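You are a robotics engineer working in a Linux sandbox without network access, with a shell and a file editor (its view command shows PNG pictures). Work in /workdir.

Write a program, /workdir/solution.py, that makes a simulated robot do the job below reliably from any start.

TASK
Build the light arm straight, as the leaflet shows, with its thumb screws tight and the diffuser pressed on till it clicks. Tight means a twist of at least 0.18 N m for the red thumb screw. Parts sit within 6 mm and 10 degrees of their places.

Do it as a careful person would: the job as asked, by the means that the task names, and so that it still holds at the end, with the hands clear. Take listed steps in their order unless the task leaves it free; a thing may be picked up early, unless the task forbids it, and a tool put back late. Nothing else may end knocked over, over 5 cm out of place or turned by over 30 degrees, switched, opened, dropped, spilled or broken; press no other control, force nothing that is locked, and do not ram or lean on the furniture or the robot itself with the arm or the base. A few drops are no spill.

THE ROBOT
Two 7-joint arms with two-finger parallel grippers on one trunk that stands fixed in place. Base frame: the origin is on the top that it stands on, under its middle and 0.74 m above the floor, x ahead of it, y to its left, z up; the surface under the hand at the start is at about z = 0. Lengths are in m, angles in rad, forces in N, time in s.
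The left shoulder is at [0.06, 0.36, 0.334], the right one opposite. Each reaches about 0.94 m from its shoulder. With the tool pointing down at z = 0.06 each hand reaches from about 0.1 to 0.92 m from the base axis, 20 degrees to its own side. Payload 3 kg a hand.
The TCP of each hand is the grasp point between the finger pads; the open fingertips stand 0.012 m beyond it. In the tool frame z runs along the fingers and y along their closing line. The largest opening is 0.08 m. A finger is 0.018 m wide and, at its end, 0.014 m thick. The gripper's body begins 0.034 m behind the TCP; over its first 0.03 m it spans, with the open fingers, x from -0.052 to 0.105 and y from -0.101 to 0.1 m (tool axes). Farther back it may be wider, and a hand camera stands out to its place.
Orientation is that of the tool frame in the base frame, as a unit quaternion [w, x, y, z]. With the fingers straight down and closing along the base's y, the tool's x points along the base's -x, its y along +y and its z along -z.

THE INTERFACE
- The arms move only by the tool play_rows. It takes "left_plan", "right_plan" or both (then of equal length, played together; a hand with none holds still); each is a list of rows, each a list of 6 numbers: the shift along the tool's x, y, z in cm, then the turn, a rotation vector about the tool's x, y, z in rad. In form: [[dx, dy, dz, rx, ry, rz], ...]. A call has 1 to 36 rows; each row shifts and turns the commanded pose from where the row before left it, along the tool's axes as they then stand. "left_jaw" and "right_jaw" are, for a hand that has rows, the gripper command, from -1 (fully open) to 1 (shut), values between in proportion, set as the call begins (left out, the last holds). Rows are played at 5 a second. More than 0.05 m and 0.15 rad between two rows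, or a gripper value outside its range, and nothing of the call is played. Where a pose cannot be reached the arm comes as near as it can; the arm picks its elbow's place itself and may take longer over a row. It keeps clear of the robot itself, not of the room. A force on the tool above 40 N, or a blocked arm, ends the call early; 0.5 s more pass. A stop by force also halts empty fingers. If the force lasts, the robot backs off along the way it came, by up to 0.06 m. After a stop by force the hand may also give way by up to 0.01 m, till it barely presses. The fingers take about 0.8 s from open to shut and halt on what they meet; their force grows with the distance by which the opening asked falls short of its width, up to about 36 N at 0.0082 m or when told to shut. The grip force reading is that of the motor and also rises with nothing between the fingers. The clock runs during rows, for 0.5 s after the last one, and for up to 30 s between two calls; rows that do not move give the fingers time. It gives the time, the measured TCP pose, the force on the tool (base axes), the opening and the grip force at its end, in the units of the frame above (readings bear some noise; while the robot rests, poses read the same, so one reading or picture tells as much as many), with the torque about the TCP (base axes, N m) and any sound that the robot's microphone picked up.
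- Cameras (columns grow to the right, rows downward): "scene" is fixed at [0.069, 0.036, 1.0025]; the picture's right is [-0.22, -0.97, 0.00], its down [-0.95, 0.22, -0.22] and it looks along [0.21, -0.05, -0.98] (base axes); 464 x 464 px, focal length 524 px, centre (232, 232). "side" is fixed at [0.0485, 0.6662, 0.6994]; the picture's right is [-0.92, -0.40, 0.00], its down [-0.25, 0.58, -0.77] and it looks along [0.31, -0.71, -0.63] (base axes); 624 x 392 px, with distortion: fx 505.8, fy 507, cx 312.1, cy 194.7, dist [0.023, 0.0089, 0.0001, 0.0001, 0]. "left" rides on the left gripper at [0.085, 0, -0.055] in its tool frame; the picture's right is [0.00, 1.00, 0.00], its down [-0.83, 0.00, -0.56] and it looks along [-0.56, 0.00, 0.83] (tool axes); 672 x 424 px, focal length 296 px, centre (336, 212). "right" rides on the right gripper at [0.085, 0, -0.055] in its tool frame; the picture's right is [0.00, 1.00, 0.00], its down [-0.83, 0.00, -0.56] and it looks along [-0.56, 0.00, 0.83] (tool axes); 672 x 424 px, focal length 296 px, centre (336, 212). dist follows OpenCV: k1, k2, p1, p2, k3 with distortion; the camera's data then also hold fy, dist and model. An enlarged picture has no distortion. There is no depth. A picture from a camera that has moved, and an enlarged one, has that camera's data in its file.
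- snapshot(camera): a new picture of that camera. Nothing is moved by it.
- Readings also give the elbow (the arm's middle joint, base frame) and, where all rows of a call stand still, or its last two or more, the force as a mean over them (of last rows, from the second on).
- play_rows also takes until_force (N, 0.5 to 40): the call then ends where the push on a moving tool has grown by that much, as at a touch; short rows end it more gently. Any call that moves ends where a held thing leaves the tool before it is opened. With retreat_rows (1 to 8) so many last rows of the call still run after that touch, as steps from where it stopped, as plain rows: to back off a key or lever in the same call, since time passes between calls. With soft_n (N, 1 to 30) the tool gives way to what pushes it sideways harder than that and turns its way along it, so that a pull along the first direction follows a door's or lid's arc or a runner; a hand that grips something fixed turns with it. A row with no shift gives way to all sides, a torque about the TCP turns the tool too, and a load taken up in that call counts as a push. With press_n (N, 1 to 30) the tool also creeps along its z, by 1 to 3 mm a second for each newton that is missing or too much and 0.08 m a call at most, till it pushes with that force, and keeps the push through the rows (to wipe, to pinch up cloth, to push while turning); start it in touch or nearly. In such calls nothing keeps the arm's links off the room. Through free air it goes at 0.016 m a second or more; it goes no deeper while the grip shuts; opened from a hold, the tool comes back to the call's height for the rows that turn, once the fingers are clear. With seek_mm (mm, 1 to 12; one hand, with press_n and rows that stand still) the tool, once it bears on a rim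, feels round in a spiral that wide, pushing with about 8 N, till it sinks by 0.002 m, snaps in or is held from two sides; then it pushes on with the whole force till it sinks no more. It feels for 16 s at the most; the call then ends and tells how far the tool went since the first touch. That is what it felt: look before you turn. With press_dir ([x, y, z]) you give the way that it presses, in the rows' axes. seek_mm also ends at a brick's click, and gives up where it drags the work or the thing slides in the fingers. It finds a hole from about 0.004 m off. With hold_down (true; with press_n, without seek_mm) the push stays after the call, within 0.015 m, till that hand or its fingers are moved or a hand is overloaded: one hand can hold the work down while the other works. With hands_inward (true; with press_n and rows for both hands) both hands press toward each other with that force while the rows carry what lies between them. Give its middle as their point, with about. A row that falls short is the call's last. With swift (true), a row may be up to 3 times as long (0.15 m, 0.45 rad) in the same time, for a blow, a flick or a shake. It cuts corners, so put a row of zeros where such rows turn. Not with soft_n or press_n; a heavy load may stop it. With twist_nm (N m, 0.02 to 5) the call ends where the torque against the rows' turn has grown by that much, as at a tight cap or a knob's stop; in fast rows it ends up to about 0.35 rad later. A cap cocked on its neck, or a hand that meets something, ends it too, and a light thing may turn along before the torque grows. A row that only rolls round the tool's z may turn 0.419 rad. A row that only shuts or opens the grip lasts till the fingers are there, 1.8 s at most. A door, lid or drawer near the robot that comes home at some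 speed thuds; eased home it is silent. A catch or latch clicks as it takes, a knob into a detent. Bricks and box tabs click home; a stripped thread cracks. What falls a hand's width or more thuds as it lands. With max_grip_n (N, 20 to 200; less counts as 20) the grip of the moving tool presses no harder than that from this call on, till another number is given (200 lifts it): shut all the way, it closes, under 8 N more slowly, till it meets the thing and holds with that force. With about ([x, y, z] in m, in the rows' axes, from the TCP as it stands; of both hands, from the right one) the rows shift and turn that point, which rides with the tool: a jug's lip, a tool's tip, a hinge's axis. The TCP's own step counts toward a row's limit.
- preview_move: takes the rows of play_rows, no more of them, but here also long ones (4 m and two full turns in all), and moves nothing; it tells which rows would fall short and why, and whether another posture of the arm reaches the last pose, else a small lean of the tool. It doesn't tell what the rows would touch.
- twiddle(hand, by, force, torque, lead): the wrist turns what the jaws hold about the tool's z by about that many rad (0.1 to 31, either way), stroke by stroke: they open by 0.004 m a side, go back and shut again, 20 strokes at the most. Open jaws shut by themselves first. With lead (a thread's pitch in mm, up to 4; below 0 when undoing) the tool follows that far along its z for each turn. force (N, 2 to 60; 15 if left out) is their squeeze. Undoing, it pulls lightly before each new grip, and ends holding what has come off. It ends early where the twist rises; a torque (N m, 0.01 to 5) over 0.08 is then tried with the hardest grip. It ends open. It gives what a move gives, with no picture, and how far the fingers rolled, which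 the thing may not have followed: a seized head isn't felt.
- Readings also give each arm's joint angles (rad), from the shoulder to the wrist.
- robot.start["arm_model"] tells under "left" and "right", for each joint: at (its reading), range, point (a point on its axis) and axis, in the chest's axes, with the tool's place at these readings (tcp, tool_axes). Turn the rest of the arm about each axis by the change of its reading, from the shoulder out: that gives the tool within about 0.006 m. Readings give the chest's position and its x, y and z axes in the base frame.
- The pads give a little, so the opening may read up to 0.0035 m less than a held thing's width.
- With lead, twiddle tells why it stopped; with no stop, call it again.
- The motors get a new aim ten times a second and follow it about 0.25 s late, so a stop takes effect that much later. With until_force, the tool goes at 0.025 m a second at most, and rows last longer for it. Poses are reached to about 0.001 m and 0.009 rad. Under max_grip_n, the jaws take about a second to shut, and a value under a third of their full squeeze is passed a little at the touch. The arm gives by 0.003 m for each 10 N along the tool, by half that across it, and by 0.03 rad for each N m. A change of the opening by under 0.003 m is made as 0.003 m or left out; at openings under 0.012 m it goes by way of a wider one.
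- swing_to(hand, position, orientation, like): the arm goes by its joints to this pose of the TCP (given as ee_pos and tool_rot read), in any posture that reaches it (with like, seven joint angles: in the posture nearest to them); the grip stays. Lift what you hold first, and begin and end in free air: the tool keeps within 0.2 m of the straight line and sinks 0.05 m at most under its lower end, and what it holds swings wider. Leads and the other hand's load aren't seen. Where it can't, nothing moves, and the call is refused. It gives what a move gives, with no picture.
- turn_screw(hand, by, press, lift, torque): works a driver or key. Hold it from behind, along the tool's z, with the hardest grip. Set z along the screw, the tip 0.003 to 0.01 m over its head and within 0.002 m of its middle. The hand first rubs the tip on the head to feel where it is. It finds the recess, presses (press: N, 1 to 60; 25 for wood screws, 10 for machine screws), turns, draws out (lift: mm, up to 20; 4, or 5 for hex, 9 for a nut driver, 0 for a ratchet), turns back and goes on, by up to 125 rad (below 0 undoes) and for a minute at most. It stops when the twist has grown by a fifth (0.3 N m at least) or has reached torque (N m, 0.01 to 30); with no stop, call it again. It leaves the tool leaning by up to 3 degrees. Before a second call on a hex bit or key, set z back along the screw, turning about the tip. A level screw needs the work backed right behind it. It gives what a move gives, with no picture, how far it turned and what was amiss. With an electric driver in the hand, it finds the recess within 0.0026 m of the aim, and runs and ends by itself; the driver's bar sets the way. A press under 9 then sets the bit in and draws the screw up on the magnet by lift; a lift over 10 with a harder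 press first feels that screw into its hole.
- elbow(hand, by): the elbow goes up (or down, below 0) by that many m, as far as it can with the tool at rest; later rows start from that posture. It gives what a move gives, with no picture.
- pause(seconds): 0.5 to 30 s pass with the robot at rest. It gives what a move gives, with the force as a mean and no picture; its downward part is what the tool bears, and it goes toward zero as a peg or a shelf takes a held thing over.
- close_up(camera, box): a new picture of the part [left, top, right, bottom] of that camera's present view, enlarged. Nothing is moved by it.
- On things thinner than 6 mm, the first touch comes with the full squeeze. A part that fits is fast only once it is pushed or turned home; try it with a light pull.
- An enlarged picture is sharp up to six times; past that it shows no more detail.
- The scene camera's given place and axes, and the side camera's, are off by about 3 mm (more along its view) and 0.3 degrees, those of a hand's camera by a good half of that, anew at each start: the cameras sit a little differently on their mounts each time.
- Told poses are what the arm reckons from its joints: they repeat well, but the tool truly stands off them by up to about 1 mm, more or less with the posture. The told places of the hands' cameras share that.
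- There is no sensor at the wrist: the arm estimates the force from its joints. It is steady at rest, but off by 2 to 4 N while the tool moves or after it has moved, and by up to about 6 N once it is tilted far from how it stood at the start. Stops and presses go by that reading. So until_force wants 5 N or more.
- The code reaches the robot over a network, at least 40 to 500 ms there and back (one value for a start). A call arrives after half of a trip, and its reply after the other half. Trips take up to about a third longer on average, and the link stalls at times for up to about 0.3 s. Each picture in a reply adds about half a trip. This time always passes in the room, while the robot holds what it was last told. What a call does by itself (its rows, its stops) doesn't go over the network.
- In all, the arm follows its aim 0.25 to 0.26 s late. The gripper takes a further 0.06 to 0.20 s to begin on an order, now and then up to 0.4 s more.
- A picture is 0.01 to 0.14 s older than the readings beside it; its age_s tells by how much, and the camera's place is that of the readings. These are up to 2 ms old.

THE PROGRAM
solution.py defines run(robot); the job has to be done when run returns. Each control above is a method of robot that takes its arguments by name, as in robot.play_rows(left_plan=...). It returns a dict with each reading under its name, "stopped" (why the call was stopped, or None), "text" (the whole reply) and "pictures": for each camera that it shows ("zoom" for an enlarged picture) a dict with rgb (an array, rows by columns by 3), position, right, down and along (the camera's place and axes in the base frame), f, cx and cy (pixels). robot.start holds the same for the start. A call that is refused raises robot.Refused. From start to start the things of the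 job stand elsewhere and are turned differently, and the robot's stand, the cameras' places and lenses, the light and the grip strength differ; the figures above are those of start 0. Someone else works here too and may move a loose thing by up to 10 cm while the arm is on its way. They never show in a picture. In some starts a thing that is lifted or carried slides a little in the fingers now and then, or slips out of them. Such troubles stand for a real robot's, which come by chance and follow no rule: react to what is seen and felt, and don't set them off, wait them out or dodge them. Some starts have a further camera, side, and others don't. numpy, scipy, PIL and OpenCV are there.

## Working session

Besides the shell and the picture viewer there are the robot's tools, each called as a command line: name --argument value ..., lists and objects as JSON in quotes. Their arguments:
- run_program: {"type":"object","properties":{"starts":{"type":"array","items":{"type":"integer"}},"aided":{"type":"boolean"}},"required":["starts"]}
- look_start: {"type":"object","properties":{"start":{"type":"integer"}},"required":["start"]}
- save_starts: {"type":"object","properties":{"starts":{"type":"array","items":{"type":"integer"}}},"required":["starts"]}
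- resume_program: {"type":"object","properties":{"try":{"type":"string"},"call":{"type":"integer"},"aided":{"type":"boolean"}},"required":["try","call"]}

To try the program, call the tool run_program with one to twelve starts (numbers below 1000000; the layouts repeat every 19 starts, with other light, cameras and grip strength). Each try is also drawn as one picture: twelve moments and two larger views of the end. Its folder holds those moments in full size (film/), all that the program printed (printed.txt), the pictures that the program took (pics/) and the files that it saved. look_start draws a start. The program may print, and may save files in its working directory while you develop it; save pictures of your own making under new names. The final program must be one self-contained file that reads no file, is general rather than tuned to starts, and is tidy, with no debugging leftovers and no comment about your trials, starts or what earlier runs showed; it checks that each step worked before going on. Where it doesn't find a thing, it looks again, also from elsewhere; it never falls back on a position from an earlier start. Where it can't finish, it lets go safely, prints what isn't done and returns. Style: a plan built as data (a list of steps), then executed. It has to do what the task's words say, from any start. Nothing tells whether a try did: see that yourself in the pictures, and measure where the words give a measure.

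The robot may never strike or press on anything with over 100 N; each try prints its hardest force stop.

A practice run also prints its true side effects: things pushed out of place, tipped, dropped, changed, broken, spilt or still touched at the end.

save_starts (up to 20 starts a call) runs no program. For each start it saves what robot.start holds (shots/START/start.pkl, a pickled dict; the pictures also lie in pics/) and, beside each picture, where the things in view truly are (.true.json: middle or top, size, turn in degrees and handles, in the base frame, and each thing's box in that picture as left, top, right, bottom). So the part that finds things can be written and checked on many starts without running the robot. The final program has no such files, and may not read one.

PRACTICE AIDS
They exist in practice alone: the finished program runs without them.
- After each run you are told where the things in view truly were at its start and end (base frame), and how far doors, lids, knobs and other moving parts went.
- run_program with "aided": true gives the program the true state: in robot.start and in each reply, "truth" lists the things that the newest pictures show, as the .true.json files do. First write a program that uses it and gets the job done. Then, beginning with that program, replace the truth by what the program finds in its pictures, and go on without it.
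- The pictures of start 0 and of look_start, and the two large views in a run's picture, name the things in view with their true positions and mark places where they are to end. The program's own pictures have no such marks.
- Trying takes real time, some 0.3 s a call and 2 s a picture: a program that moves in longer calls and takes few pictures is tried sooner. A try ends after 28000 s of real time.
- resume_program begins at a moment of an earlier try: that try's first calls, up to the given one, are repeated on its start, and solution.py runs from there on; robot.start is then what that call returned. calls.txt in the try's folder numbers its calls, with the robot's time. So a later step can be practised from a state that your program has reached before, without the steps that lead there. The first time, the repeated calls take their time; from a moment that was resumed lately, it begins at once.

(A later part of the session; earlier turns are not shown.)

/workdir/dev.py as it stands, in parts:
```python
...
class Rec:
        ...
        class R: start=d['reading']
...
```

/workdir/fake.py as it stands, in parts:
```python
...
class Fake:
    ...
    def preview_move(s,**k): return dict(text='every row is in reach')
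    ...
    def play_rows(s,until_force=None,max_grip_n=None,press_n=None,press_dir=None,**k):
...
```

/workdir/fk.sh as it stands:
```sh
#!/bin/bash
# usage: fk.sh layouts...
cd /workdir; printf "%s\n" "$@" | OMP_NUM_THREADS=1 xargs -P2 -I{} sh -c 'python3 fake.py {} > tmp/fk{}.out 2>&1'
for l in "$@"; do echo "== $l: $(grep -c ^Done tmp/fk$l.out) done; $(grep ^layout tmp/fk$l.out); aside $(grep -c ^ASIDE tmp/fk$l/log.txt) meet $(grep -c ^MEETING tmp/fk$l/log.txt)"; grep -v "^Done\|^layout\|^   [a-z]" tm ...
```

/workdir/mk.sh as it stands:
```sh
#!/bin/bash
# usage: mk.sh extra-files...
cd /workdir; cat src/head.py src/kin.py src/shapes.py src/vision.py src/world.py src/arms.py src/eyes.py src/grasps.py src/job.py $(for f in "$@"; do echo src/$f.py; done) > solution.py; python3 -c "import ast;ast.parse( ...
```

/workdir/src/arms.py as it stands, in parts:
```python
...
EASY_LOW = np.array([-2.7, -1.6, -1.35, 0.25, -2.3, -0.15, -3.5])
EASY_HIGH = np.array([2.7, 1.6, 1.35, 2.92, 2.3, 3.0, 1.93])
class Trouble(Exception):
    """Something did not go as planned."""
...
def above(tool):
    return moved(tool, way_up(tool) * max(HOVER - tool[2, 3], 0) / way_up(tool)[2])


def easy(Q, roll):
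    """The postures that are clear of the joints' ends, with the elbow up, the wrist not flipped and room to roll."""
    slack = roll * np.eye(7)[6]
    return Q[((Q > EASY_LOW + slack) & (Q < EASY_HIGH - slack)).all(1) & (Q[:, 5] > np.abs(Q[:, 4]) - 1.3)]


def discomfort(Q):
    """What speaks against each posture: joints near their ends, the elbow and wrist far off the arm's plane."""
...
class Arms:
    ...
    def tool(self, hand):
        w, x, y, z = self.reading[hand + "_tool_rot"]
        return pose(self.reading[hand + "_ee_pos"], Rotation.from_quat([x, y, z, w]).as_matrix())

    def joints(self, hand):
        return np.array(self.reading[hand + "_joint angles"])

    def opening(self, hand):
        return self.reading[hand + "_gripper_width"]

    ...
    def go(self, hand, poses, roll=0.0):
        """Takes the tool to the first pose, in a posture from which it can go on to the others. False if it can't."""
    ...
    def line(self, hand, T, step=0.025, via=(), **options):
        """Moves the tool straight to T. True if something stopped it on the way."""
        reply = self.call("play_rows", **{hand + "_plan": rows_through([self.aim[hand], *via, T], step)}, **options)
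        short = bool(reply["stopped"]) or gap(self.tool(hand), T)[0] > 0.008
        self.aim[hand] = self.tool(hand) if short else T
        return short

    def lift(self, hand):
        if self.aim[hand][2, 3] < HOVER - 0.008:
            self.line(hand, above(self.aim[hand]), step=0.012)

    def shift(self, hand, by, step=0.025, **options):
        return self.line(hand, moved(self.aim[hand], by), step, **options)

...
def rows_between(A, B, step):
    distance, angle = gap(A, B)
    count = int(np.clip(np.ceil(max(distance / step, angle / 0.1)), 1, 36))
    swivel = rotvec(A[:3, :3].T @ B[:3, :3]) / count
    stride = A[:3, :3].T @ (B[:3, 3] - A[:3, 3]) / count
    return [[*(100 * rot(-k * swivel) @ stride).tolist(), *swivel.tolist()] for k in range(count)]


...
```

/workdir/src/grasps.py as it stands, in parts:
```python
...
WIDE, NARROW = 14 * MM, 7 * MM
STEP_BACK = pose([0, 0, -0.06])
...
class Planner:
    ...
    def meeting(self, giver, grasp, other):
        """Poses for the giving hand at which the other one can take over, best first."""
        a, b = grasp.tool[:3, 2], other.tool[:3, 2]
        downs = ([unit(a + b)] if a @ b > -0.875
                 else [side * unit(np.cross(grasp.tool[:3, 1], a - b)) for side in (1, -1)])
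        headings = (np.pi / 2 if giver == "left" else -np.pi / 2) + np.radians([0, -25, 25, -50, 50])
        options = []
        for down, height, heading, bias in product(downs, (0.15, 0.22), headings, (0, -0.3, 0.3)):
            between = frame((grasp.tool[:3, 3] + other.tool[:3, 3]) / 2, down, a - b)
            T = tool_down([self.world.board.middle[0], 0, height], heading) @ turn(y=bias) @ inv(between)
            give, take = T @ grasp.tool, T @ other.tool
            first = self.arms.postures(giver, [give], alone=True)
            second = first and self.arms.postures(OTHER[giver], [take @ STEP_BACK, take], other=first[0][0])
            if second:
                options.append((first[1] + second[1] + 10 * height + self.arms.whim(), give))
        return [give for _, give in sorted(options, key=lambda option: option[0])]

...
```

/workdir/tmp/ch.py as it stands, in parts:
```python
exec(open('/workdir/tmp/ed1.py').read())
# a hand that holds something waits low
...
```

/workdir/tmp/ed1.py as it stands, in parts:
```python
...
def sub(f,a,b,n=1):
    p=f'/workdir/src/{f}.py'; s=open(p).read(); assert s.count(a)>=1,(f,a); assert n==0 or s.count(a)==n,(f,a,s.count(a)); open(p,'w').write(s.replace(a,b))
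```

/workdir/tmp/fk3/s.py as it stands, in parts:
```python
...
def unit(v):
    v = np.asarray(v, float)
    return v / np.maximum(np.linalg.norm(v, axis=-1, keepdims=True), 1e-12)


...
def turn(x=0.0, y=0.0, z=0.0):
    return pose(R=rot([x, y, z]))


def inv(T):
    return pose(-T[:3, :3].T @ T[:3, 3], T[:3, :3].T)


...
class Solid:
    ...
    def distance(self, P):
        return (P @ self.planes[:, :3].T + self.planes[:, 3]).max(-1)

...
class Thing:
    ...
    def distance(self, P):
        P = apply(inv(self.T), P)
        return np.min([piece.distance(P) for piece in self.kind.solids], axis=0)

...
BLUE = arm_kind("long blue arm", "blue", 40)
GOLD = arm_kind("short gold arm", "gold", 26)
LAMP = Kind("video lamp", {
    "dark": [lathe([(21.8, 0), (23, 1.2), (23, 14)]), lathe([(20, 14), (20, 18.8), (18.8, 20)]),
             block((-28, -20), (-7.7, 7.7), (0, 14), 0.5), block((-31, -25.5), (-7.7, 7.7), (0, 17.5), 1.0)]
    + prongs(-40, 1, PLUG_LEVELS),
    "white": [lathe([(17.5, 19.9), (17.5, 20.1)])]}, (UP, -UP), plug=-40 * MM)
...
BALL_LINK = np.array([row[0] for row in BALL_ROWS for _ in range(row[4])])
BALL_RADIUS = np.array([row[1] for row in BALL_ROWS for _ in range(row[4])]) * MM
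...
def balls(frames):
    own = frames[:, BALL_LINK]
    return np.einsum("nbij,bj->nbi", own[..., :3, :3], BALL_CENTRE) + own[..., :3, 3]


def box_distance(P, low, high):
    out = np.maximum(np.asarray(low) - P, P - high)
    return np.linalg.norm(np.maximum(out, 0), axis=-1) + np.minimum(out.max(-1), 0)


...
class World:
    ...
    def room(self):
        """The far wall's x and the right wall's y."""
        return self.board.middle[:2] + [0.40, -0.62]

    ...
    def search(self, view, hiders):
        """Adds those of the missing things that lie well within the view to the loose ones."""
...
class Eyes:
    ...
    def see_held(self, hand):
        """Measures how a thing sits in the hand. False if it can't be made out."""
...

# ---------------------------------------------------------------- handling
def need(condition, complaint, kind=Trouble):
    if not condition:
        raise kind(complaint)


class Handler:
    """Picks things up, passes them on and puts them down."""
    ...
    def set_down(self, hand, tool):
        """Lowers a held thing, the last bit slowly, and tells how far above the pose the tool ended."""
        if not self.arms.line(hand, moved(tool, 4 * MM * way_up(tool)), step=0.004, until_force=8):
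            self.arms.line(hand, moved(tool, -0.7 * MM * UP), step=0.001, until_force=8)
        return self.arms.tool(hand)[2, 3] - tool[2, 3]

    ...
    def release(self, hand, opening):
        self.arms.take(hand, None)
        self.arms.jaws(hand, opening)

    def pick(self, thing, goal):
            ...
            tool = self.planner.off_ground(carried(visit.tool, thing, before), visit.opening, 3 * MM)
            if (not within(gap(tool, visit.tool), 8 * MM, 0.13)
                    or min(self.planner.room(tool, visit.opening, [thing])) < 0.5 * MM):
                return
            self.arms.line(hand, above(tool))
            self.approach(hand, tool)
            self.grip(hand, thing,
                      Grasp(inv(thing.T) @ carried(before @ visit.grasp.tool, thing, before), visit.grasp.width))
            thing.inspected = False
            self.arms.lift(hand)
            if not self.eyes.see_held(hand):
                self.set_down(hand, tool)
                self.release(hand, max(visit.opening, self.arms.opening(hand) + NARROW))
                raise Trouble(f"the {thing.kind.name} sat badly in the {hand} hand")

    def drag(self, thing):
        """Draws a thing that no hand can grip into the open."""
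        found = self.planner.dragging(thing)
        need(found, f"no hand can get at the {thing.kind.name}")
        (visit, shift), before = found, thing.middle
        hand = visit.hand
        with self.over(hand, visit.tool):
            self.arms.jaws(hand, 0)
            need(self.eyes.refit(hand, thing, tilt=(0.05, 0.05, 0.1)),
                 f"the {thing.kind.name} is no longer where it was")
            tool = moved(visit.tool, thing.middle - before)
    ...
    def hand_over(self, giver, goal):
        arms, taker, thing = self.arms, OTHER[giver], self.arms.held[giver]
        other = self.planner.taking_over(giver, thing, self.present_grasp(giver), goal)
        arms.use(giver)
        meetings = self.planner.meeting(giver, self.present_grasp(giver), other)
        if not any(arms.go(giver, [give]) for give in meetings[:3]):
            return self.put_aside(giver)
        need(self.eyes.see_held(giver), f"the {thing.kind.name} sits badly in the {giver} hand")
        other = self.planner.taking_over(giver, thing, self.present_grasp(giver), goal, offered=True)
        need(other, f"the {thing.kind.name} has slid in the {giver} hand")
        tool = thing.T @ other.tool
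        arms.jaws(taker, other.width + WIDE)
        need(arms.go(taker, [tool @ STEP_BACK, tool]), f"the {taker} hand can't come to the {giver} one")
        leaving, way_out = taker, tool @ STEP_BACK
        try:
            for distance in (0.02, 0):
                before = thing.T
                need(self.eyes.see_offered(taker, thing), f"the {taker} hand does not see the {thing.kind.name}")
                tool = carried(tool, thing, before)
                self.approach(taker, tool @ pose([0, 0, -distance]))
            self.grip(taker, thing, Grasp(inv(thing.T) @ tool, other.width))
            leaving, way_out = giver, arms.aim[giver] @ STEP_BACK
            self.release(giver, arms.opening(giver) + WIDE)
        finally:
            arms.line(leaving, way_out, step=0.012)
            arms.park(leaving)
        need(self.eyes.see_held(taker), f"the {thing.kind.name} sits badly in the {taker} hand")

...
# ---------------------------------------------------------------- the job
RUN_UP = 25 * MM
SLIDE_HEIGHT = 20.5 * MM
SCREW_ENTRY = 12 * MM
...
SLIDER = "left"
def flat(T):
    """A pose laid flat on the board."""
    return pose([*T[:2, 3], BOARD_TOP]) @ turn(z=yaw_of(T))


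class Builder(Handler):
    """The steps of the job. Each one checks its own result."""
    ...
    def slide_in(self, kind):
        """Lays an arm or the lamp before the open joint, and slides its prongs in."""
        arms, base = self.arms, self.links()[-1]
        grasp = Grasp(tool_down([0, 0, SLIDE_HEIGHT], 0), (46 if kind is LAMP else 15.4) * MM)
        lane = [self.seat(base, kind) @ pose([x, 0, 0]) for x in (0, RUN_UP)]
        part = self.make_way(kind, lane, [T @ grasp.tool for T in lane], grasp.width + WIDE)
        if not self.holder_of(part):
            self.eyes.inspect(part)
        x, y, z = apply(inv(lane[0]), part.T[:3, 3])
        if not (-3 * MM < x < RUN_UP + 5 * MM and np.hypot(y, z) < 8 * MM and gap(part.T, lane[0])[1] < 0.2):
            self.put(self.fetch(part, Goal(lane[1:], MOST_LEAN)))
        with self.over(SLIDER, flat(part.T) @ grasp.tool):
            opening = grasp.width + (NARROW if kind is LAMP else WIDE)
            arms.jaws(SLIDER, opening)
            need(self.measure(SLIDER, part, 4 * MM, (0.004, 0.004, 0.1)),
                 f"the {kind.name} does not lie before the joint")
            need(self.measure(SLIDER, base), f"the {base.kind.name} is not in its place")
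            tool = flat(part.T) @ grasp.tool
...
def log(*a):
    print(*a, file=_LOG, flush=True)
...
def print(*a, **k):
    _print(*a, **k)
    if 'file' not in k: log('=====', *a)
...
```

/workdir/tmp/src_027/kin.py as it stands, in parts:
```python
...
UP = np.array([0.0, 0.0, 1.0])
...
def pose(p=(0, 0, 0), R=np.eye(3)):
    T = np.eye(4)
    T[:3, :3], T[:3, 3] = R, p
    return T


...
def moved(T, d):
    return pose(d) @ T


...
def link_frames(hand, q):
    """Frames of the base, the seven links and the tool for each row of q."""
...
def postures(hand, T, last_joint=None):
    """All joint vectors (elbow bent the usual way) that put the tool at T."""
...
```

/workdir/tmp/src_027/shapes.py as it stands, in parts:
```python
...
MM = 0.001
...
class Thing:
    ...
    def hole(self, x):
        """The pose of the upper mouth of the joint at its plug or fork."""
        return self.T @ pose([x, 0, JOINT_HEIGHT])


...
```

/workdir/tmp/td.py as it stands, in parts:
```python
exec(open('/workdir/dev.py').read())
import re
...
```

```bash
cd /workdir && cat > tmp/tl.py <<'EOF'
exec(open('/workdir/dev.py').read())
def report(r,hand,q):
    C=balls(link_frames(hand,q[None]))[0]; R=BALL_RADIUS; far,right=r.world.room
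    m=BALL_LINK>=3
    g={'post':box_distance(C,(-0.25,-0.08,0),(0.03,0.08,1.4)),'right wall':C[:,1]-right,'leaflet':r.world.leaflet.distance(C),'far':far-C[:,0]}
    for k,v in g.items():
        v=np.where(m,v-R,9); i=v.argmin(); print('    %-10s %.3f link %d at %s'%(k,v[i],BALL_LINK[i],np.round(C[i],3)))
    D=np.linalg.norm(C[:,None]-C[None],axis=-1)-R[:,None]-R
    f=BALL_LINK==5
    for l in (0,1,2,7,8): print('    forearm-link%d %.3f'%(l,D[f][:,BALL_LINK==l].min()),end='')
    print()
r=Rec('030_start113',112); q=r.arms.joints('right'); T=r.arms.tool('right'); print(r.world.room,q)
for d in (0,0.03,0.05,0.06):
    Q=postures('right',T@pose([0,0,-d])); qq=Q[np.linalg.norm(Q-q,axis=1).argmin()]; print(d,np.round(qq,2)); report(r,'right',qq)
r=Rec('030_start113',20); q=r.arms.joints('right'); T=r.arms.tool('right'); print(r.world.room,q)
for d in (0,0.025,0.1):
    Q=postures('right',moved(T,-d*UP)); qq=Q[np.linalg.norm(Q-q,axis=1).argmin()]; print(d,np.round(qq,2)); report(r,'right',qq)
EOF
python3 tmp/tl.py; sed -n 1,143p src/kin.py | grep -n "JOINT_LOW\|JOINT_HIGH" | head
```

```text
[ 0.6949 -0.5403] [ 1.054 -0.262 -0.222  2.805 -1.415  0.127 -1.646]
0 [ 1.1  -0.26 -0.26  2.8  -1.43  0.14 -1.64]
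    post       0.100 link 6 at [ 0.179 -0.097  0.429]
    right wall 0.065 link 3 at [ 0.032 -0.415  0.562]
    leaflet    0.219 link 8 at [ 0.312 -0.041  0.218]
    far        0.353 link 8 at [ 0.312 -0.09   0.266]
    forearm-link0 0.195    forearm-link1 0.089    forearm-link2 0.082    forearm-link7 0.039    forearm-link8 0.062
0.03 [ 1.12 -0.42 -0.25  2.89 -1.18  0.2  -1.88]
    post       0.090 link 6 at [ 0.167 -0.107  0.454]
    right wall 0.029 link 4 at [ 0.097 -0.453  0.65 ]
    leaflet    0.242 link 8 at [ 0.299 -0.051  0.243]
    far        0.365 link 8 at [ 0.3   -0.1    0.292]
    forearm-link0 0.190    forearm-link1 0.071    forearm-link2 0.067    forearm-link7 0.039    forearm-link8 0.074
0.05 [ 1.21 -0.53 -0.31  2.93 -1.08  0.3  -1.97]
    post       0.083 link 6 at [ 0.159 -0.114  0.471]
    right wall -0.004 link 4 at [ 0.095 -0.487  0.638]
    leaflet    0.258 link 8 at [ 0.291 -0.058  0.26 ]
    far        0.374 link 8 at [ 0.291 -0.107  0.308]
    forearm-link0 0.194    forearm-link1 0.065    forearm-link2 0.063    forearm-link7 0.039    forearm-link8 0.077
0.06 [ 1.25 -0.59 -0.34  2.94 -1.05  0.35 -2.  ]
    post       0.080 link 6 at [ 0.154 -0.118  0.479]
    right wall -0.021 link 4 at [ 0.096 -0.503  0.63 ]
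    leaflet    0.265 link 8 at [ 0.287 -0.062  0.268]
    far        0.378 link 8 at [ 0.287 -0.111  0.317]
    forearm-link0 0.197    forearm-link1 0.063    forearm-link2 0.061    forearm-link7 0.039    forearm-link8 0.077
[ 0.6949 -0.5403] [-1.119 -0.417  1.215  2.923  0.901  1.211  0.045]
0 [-1.12 -0.42  1.22  2.92  0.9   1.22  0.04]
    post       0.055 link 3 at [ 0.081 -0.183  0.613]
    right wall 0.080 link 6 at [ 0.38  -0.41   0.311]
    leaflet    0.144 link 8 at [ 0.364 -0.281  0.183]
    far        0.265 link 6 at [ 0.38  -0.41   0.311]
    forearm-link0 0.256    forearm-link1 0.149    forearm-link2 0.063    forearm-link7 0.039    forearm-link8 0.068
0.025 [-1.27 -0.23  1.36  2.92  0.85  1.03  0.07]
    post       0.112 link 3 at [ 0.116 -0.229  0.633]
    right wall 0.080 link 6 at [ 0.38  -0.41   0.286]
    leaflet    0.133 link 8 at [ 0.364 -0.281  0.158]
    far        0.265 link 6 at [ 0.38  -0.41   0.286]
    forearm-link0 0.241    forearm-link1 0.148    forearm-link2 0.062    forearm-link7 0.039    forearm-link8 0.069
0.1 [-1.77 -0.77  2.05  2.79  1.36  1.31 -0.29]
    post       0.057 link 3 at [ 0.127 -0.146  0.502]
    right wall 0.080 link 6 at [ 0.38  -0.41   0.211]
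    leaflet    0.102 link 8 at [ 0.351 -0.267  0.06 ]
    far        0.248 link 5 at [ 0.395 -0.287  0.215]
    forearm-link0 0.239    forearm-link1 0.173    forearm-link2 0.086    forearm-link7 0.039    forearm-link8 0.054
77:JOINT_LOW = np.array([-2.862, -1.727, -2.862, 0.105, -2.862, -0.575, -3.647])
78:JOINT_HIGH = np.array([2.862, 1.727, 2.862, 3.036, 2.862, 3.124, 2.076])
117:        last_joint = np.arange(JOINT_LOW[6], JOINT_HIGH[6], 0.03)
141:    middle = (JOINT_LOW + JOINT_HIGH) / 2
143:    return q[((q > JOINT_LOW) & (q < JOINT_HIGH)).all(1)]
```

View /workdir/runs/030_start113/film/08_1014s.png

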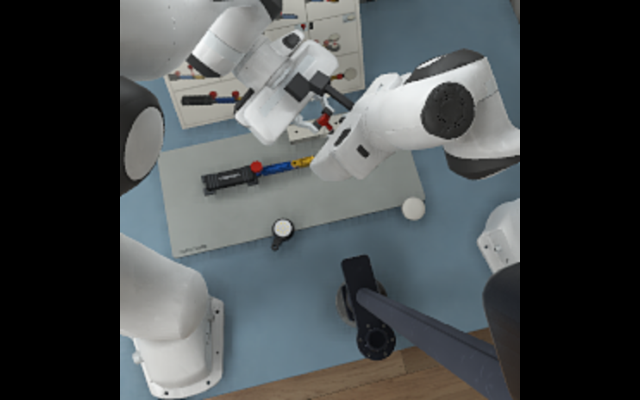

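```bash
cd /workdir && grep -n "" runs/030_start113/calls.txt | sed -n 102,116p; cat > src/e15.py <<'EOF'


def run(robot):
    r = robot.start
    np.set_printoptions(precision=3, suppress=True)
    print(np.array(r["right_ee_pos"]), np.array(r["right_joint angles"]), r["right_elbow"])
    w, x, y, z = r["right_tool_rot"]
    T = pose(r["right_ee_pos"], Rotation.from_quat([x, y, z, w]).as_matrix())
    rows = rows_between(T, above(T), 0.012)
    print(robot.preview_move(right_plan=rows)["text"])
    for k in range(3):
        r = robot.play_rows(right_plan=rows[2 * k:2 * k + 2])
        print(np.array(r["right_ee_pos"]), np.array(r["right_joint angles"]), r["right_elbow"], r["stopped"])
EOF
./mk.sh e15
```

```text
102:102 177.0 s swing_to
103:103 180.1 s swing_to
104:104 180.3 s preview_move
105:105 181.5 s pause
106:106 181.7 s close_up
107:107 182.8 s play_rows
108:108 188.3 s play_rows
109:109 190.1 s play_rows
110:110 191.2 s play_rows
111:111 194.4 s play_rows
112:112 196.5 s play_rows
113:113 198.7 s swing_to
114:114 200.5 s swing_to
115:115 202.9 s swing_to
116:116 205.9 s swing_to
2145 solution.py
```

resume_program --try "030_start113" --call 110

```text
start 113: the program ran to its end; ended at 195 s after 4 calls; force stops 0; side effects: none; picture: runs/031_start113/film.png
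truly, at the start (base frame, m): long blue arm middle [0.189, 0.22, 0.017], turned 34.0 degrees; short gold arm middle [0.288, 0.047, 0.017], turned 100.0 degrees; video lamp middle [0.17, 0.125, 0.018], turned -36.0 degrees; red thumb screw middle [0.406, 0.192, 0.013], turned 81.0 degrees; red thumb screw middle [0.433, 0.146, 0.012], turned -15.0 degrees; red thumb screw middle [0.345, -0.248, 0.013], turned 47.0 degrees; white diffuser middle [0.162, -0.157, 0.013], turned -109.0 degrees; light arm leaflet middle [0.557, 0.077, 0.133], turned -90.0 degrees; screw holder middle [0.383, 0.0, 0.019], turned -90.0 degrees; light arm board middle [0.295, 0.08, 0.008], turned -90.0 degrees; hand grip middle [0.315, 0.196, 0.019], turned -90.0 degrees
truly, at the end (base frame, m): long blue arm middle [0.255, -0.284, 0.009], turned -45.0 degrees; short gold arm middle [0.452, -0.271, 0.009], turned 45.0 degrees; video lamp middle [0.17, 0.125, 0.018], turned -36.0 degrees; red thumb screw middle [0.406, 0.192, 0.013], turned 81.0 degrees; red thumb screw middle [0.433, 0.146, 0.012], turned -15.0 degrees; red thumb screw middle [0.345, -0.248, 0.013], turned 47.0 degrees; white diffuser middle [0.162, -0.157, 0.013], turned -109.0 degrees; screw holder middle [0.383, 0.0, 0.019], turned -90.0 degrees; light arm board middle [0.295, 0.08, 0.008], turned -90.0 degrees; light arm leaflet middle [0.557, 0.077, 0.133], turned -90.0 degrees; hand grip middle [0.315, 0.196, 0.019], turned -90.0 degrees
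[ 0.268 -0.298  0.017] [-2.028 -0.513  2.231  2.801  1.19   1.056 -0.204] [0.2071, -0.21, 0.5841]
every row is in reach
[ 0.268 -0.297  0.039] [-1.958 -0.396  2.124  2.843  1.082  1.021 -0.12 ] [0.1861, -0.237, 0.609] None
[ 0.269 -0.297  0.06 ] [-1.836 -0.262  1.955  2.882  0.944  0.981 -0.012] [0.1629, -0.2721, 0.6311] None
[ 0.268 -0.297  0.083] [-1.881  0.099  1.85   2.95   0.513  0.813  0.318] [0.1331, -0.3927, 0.651] None
```

```bash
cd /workdir && cat > tmp/qs.py <<'EOF'
import glob,re,numpy as np
rows=[]
for f in sorted(glob.glob('runs/0[23][0-9]_start*/log.txt')):
    L=[l for l in open(f) if ('play_rows' in l or 'swing_to' in l) and 'REFUSED' not in l]
    last={}
    for l in L:
        h=l.split()[2]
        m=re.search(r'-> \[([^\]]*)\]',l)
        if not m: continue
        p=np.array(m.group(1).split(),float)
        if 'swing_to' in l: last[h]=(np.array(re.search(r'q\[([^\]]*)\]',l).group(1).split(),float),p,l.split()[0])
        elif h in last and np.linalg.norm(p-last[h][1])>30:
            rows.append((*last[h][0],last[h][1][2],f.split('/')[1],h,last[h][2])); del last[h]
Q=np.array([r[:8] for r in rows]); print(len(Q))
for lo in (2.75,2.8,2.85,2.89): print('q4>',lo,(Q[:,3]>lo).sum(),'and |q3|>0.5',((Q[:,3]>lo)&(abs(Q[:,2])>0.5)).sum(),'>0.8',((Q[:,3]>lo)&(abs(Q[:,2])>0.8)).sum())
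print('|q3|>',[(t,int((abs(Q[:,2])>t).sum())) for t in (0.6,0.8,1.0,1.2)])
for r in sorted(rows,key=lambda r:-(r[3]+0.2*abs(r[2])))[:22]: print(np.round(r[:8],2),r[8:])
EOF
python3 tmp/qs.py; sed -n 70,143p src/kin.py
```

```text
2936
q4> 2.75 387 and |q3|>0.5 31 >0.8 16
q4> 2.8 297 and |q3|>0.5 24 >0.8 16
q4> 2.85 211 and |q3|>0.5 9 >0.8 7
q4> 2.89 54 and |q3|>0.5 7 >0.8 5
|q3|> [(0.6, 100), (0.8, 47), (1.0, 15), (1.2, 8)]
[-1.120e+00 -4.200e-01  1.220e+00  2.920e+00  9.000e-01  1.210e+00
  4.000e-02  1.151e+02] ('030_start113', 'right', '180.1')
[ 4.000e-02 -3.400e-01  1.080e+00  2.920e+00  6.000e-01  6.400e-01
 -2.700e-01  1.149e+02] ('026_start11', 'right', '585.2')
[ -0.64  -0.31   1.03   2.92   0.57   0.63  -3.31 115.  ] ('026_start11', 'right', '311.7')
[ 7.000e-02 -3.100e-01  1.030e+00  2.920e+00  5.600e-01  6.300e-01
 -3.360e+00  1.151e+02] ('026_start11', 'right', '517.0')
[ -0.84   1.02   1.12   2.89   2.23   1.19  -0.73 200.  ] ('026_start11', 'left', '279.6')
[-2.000e-02 -1.600e-01  8.200e-01  2.920e+00  3.500e-01  3.600e-01
 -1.150e+00  1.147e+02] ('030_start111', 'left', '416.7')
[-1.200e-01 -6.000e-01  1.000e+00  2.880e+00  1.750e+00  9.000e-01
 -2.060e+00  2.033e+02] ('030_start106', 'left', '295.7')
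[ -1.     0.69   1.23   2.82   1.91   0.87   1.87 154.1 ] ('026_start8', 'left', '437.9')
[ 7.00e-02 -2.10e-01  7.20e-01  2.92e+00  2.80e-01  5.70e-01 -3.42e+00
  1.15e+02] ('026_start1', 'left', '406.9')
[  1.94  -0.99  -1.09   2.84  -1.65   0.87   1.34 273.1 ] ('029_start99', 'left', '365.5')
[  1.55  -0.2   -0.67   2.92  -0.92   0.61  -0.63 115.  ] ('030_start105', 'left', '1197.7')
[  1.7   -0.74  -0.9    2.85  -1.62   0.57   1.43 275.1 ] ('023_start62', 'right', '658.5')
[ 4.000e-02 -5.300e-01  9.100e-01  2.840e+00  1.510e+00  7.100e-01
 -1.850e+00  2.106e+02] ('030_start113', 'right', '562.3')
[  1.42  -0.66  -0.5    2.92  -1.14   0.46   1.19 281.2 ] ('023_start64', 'right', '980.0')
[  1.7   -0.71  -0.9    2.83  -1.46   0.56   1.29 276.1 ] ('021_start41', 'left', '792.6')
[  1.7   -0.72  -0.9    2.83  -1.47   0.57   1.3  276.2 ] ('021_start43', 'left', '978.3')
[  1.43  -0.64  -0.5    2.91  -1.12   0.47   1.18 279.6 ] ('021_start45', 'right', '541.2')
[  1.43  -0.65  -0.5    2.91  -1.14   0.47   1.19 280.3 ] ('023_start64', 'right', '194.8')
[  1.44  -0.65  -0.5    2.91  -1.13   0.48   1.2  280.5 ] ('028_start87', 'left', '163.1')
[  1.43  -0.65  -0.5    2.91  -1.15   0.47   1.21 279.8 ] ('029_start102', 'right', '202.3')
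[  1.43  -0.65  -0.5    2.91  -1.14   0.47   1.2  280.  ] ('029_start102', 'right', '1305.5')
[  1.43  -0.65  -0.5    2.91  -1.15   0.47   1.21 279.2 ] ('030_start106', 'left', '1292.7')
# ---------------------------------------------------------------- kinematics
# The left arm is the mirror image of the right one.
DH_A = (0, 0, 0, 0.0825, -0.0825, 0, 0.088)
DH_D = (0.333, 0, 0.316, 0, 0.384, 0, 0)
DH_TWIST = np.pi / 2 * np.array([0, -1, 1, 1, -1, 1, 1])
JOINT_SIGN = np.array([1, 1, 1, -1, 1, -1, 1])
JOINT_ZERO = np.array([0, 0, 0, 0, 0, np.pi, np.pi / 4])
JOINT_LOW = np.array([-2.862, -1.727, -2.862, 0.105, -2.862, -0.575, -3.647])
JOINT_HIGH = np.array([2.862, 1.727, 2.862, 3.036, 2.862, 3.124, 2.076])
ARM_BASE = pose([0.06, -0.36, 0.001])
FLANGE = pose([0, 0, 0.207]) @ turn(z=3 * np.pi / 4)
MIRROR = np.diag([1.0, -1.0, 1.0, 1.0])


def joint_frame(i, angle):
    c, s = np.cos(angle), np.sin(angle)
    ca, sa = np.cos(DH_TWIST[i]), np.sin(DH_TWIST[i])
    T = np.zeros((len(angle), 4, 4))
    T[:, 0, 0], T[:, 0, 1], T[:, 0, 3] = c, -s, DH_A[i]
    T[:, 1, 0], T[:, 1, 1], T[:, 1, 2], T[:, 1, 3] = s * ca, c * ca, -sa, -sa * DH_D[i]
    T[:, 2, 0], T[:, 2, 1], T[:, 2, 2], T[:, 2, 3] = s * sa, c * sa, ca, ca * DH_D[i]
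    T[:, 3, 3] = 1
    return T


def link_frames(hand, q):
    """Frames of the base, the seven links and the tool for each row of q."""
    angle = np.atleast_2d(q) * JOINT_SIGN + JOINT_ZERO
    frames = [np.broadcast_to(ARM_BASE, (len(angle), 4, 4))]
    for i in range(7):
        frames.append(frames[-1] @ joint_frame(i, angle[:, i]))
    frames = np.stack(frames + [frames[-1] @ FLANGE], 1)
    if hand == "left":
        frames = MIRROR @ frames
        frames[:, 8] = frames[:, 8] @ MIRROR
    return frames


def tool_at(hand, q):
    return link_frames(hand, q)[0, 8]


def postures(hand, T, last_joint=None):
    """All joint vectors (elbow bent the usual way) that put the tool at T."""
    if hand == "left":
        T = MIRROR @ T @ MIRROR
    if last_joint is None:
        last_joint = np.arange(JOINT_LOW[6], JOINT_HIGH[6], 0.03)
    a7 = np.tile(last_joint + JOINT_ZERO[6], 2)
    branch = np.repeat([1.0, -1.0], len(last_joint))
    F6 = inv(ARM_BASE) @ T @ inv(FLANGE) @ np.linalg.inv(joint_frame(6, a7))
    to_shoulder = np.einsum("nji,nj->ni", F6[:, :3, :3], [0, 0, DH_D[0]] - F6[:, :3, 3])
    upper, fore = np.hypot(DH_D[2], DH_A[3]), np.hypot(DH_D[4], DH_A[3])
    with np.errstate(invalid="ignore"):
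        inner = np.arccos((upper ** 2 + fore ** 2 - (to_shoulder ** 2).sum(1)) / (2 * upper * fore))
        a4 = inner + np.arctan2(DH_D[2], DH_A[3]) + np.arctan2(DH_D[4], DH_A[3]) - 2 * np.pi
        across = DH_A[3] * (1 - np.cos(a4)) - DH_D[2] * np.sin(a4)
        along = DH_A[3] * np.sin(a4) - DH_D[2] * np.cos(a4) - DH_D[4]
        x, y, z = to_shoulder.T
        a6 = np.arctan2(x, y) + branch * np.arccos(along / np.hypot(x, y))
    a5 = np.arctan2(z / across, (x * np.cos(a6) - y * np.sin(a6)) / across)
    ok = np.isfinite(a6)
    F6, a4, a5, a6, a7 = F6[ok], a4[ok], a5[ok], a6[ok], a7[ok]
    lower = joint_frame(3, a4) @ joint_frame(4, a5) @ joint_frame(5, a6)
    R3 = F6[:, :3, :3] @ lower[:, :3, :3].transpose(0, 2, 1)
    found = []
    for s in (1, -1):
        a1 = np.arctan2(s * R3[:, 1, 2], s * R3[:, 0, 2])
        a2 = s * np.arccos(np.clip(R3[:, 2, 2], -1, 1))
        a3 = np.arctan2(s * R3[:, 2, 1], -s * R3[:, 2, 0])
        found.append((np.column_stack([a1, a2, a3, a4, a5, a6, a7]) - JOINT_ZERO) * JOINT_SIGN)
    middle = (JOINT_LOW + JOINT_HIGH) / 2
    q = middle + wrap(np.vstack(found) - middle)
    return q[((q > JOINT_LOW) & (q < JOINT_HIGH)).all(1)]
```

```bash
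cd /workdir && cp -r src tmp/src_030 && cat > /tmp/e.py <<'EOF'
exec(open('tmp/ed1.py').read())
sub('arms','''    slack = roll * np.eye(7)[6]
    return Q[((Q > EASY_LOW + slack) & (Q < EASY_HIGH - slack)).all(1) & (Q[:, 5] > np.abs(Q[:, 4]) - 1.3)]
''','''    slack = roll * np.eye(7)[6]
    upright = Q[:, 5] > np.abs(Q[:, 4]) - 1.3
    steady = Q[:, 3] < EASY_HIGH[3] - 0.25 * (np.abs(Q[:, 2]) - 0.5)  # Else the elbow swings wide as the tool moves.
    return Q[((Q > EASY_LOW + slack) & (Q < EASY_HIGH - slack)).all(1) & upright & steady]
''')
sub('grasps','first = self.arms.postures(giver, [give], alone=True)','first = self.arms.postures(giver, [give, give @ STEP_BACK], alone=True)')
sub('job','if not any(arms.go(giver, [give]) for give in meetings[:3]):','if not any(arms.go(giver, [give, give @ STEP_BACK]) for give in meetings[:3]):')
sub('job','''            thing.inspected = False
            self.arms.lift(hand)
            if not self.eyes.see_held(hand):
                self.set_down(hand, tool)
                self.release(hand, max(visit.opening, self.arms.opening(hand) + NARROW))
                raise Trouble(f"the {thing.kind.name} sat badly in the {hand} hand")
''','''            thing.inspected = False
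            self.draw_out(hand, thing)
            tool = self.arms.aim[hand]
            caught = self.arms.line(hand, above(tool), step=0.012, until_force=8)
            if caught or not self.eyes.see_held(hand):
                self.set_down(hand, tool)
                self.release(hand, max(visit.opening, self.arms.opening(hand) + NARROW))
                raise Trouble(f"the {thing.kind.name} " + ("is caught" if caught else f"sat badly in the {hand} hand"))

    def draw_out(self, hand, thing):
        """Slides a gripped part clear of the open joint. Lifted while it reaches into that, it would take all along."""
        base = self.world.built[-1]
        if thing.kind.plug is not None and base.kind.fork is not None:
            joint = base.hole(base.kind.fork)[:3, 3]
            if np.linalg.norm((thing.points - joint)[:, :2], axis=1).min() < 12 * MM:
                self.arms.shift(hand, RUN_UP * unit((thing.middle - joint) * [1, 1, 0]), step=0.003, until_force=15)
''')
sub('job','''# ---------------------------------------------------------------- handling
''','''# ---------------------------------------------------------------- handling
RUN_UP = 25 * MM


''')
sub('job','''RUN_UP = 25 * MM
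SLIDE_HEIGHT''','SLIDE_HEIGHT')
sub('job','if not (-3 * MM < x < RUN_UP','if not (-8 * MM < x < RUN_UP')
EOF
python3 /tmp/e.py && awk 'length>120{print FILENAME": "FNR}' src/{head,kin,shapes,vision,world,arms,eyes,grasps,job}.py; sed -n 112,138p src/shapes.py; ./mk.sh debug; nproc; (time ./fk.sh 16 18) 2>&1 | tail -20
```

```text
@dataclass(eq=False)
class Thing:
    kind: Kind
    T: np.ndarray
    inspected: bool = False

    @property
    def middle(self):
        return apply(self.T, self.kind.middle)

    @property
    def points(self):
        return apply(self.T, self.kind.points)

    @property
    def solids(self):
        return [(piece, self.T) for piece in self.kind.solids]

    def distance(self, P):
        P = apply(inv(self.T), P)
        return np.min([piece.distance(P) for piece in self.kind.solids], axis=0)

    def hole(self, x):
        """The pose of the upper mouth of the joint at its plug or fork."""
        return self.T @ pose([x, 0, JOINT_HEIGHT])

2233 solution.py
2
== 16: 12 done; layout 16 sim 1118 s, cpu 79 s, 115 views; aside 3 meet 131
== 18: 12 done; layout 18 sim 1076 s, cpu 72 s, 111 views; aside 2 meet 94

real	1m20.275s
user	2m29.511s
sys	0m0.724s
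```

```bash
cd /workdir && cat > src/e16.py <<'EOF'


# harness: every link is once left turned in its joint; one kind is once lifted without being drawn out
_turned, _bare = set(), set()
_join, _draw = Builder.join, Handler.draw_out
def _join_turned(self, base, part):
    _join(self, base, part)
    if part.kind not in _turned:
        _turned.add(part.kind)
        hinge = flat(base.hole(base.kind.fork)); angle = self.arms.dice.choice([-0.3, 0.3])
        self.arms.line(SLIDER, hinge @ turn(z=angle) @ inv(hinge) @ self.arms.aim[SLIDER], step=0.003)
        log('TURNED', part.kind.name, angle)
Builder.join = _join_turned
def _draw_maybe(self, hand, thing):
    which = (BLUE, GOLD, LAMP, None, None, None)[int(abs(self.arms.robot.start["left_ee_pos"][0]) * 1e4) % 6]
    if thing.kind is which and which in _turned and which not in _bare:
        _bare.add(which); print('NOT DRAWN OUT', which.name)
    else:
        _draw(self, hand, thing)
Handler.draw_out = _draw_maybe
EOF
./mk.sh debug e16
```

```text
2253 solution.py
```

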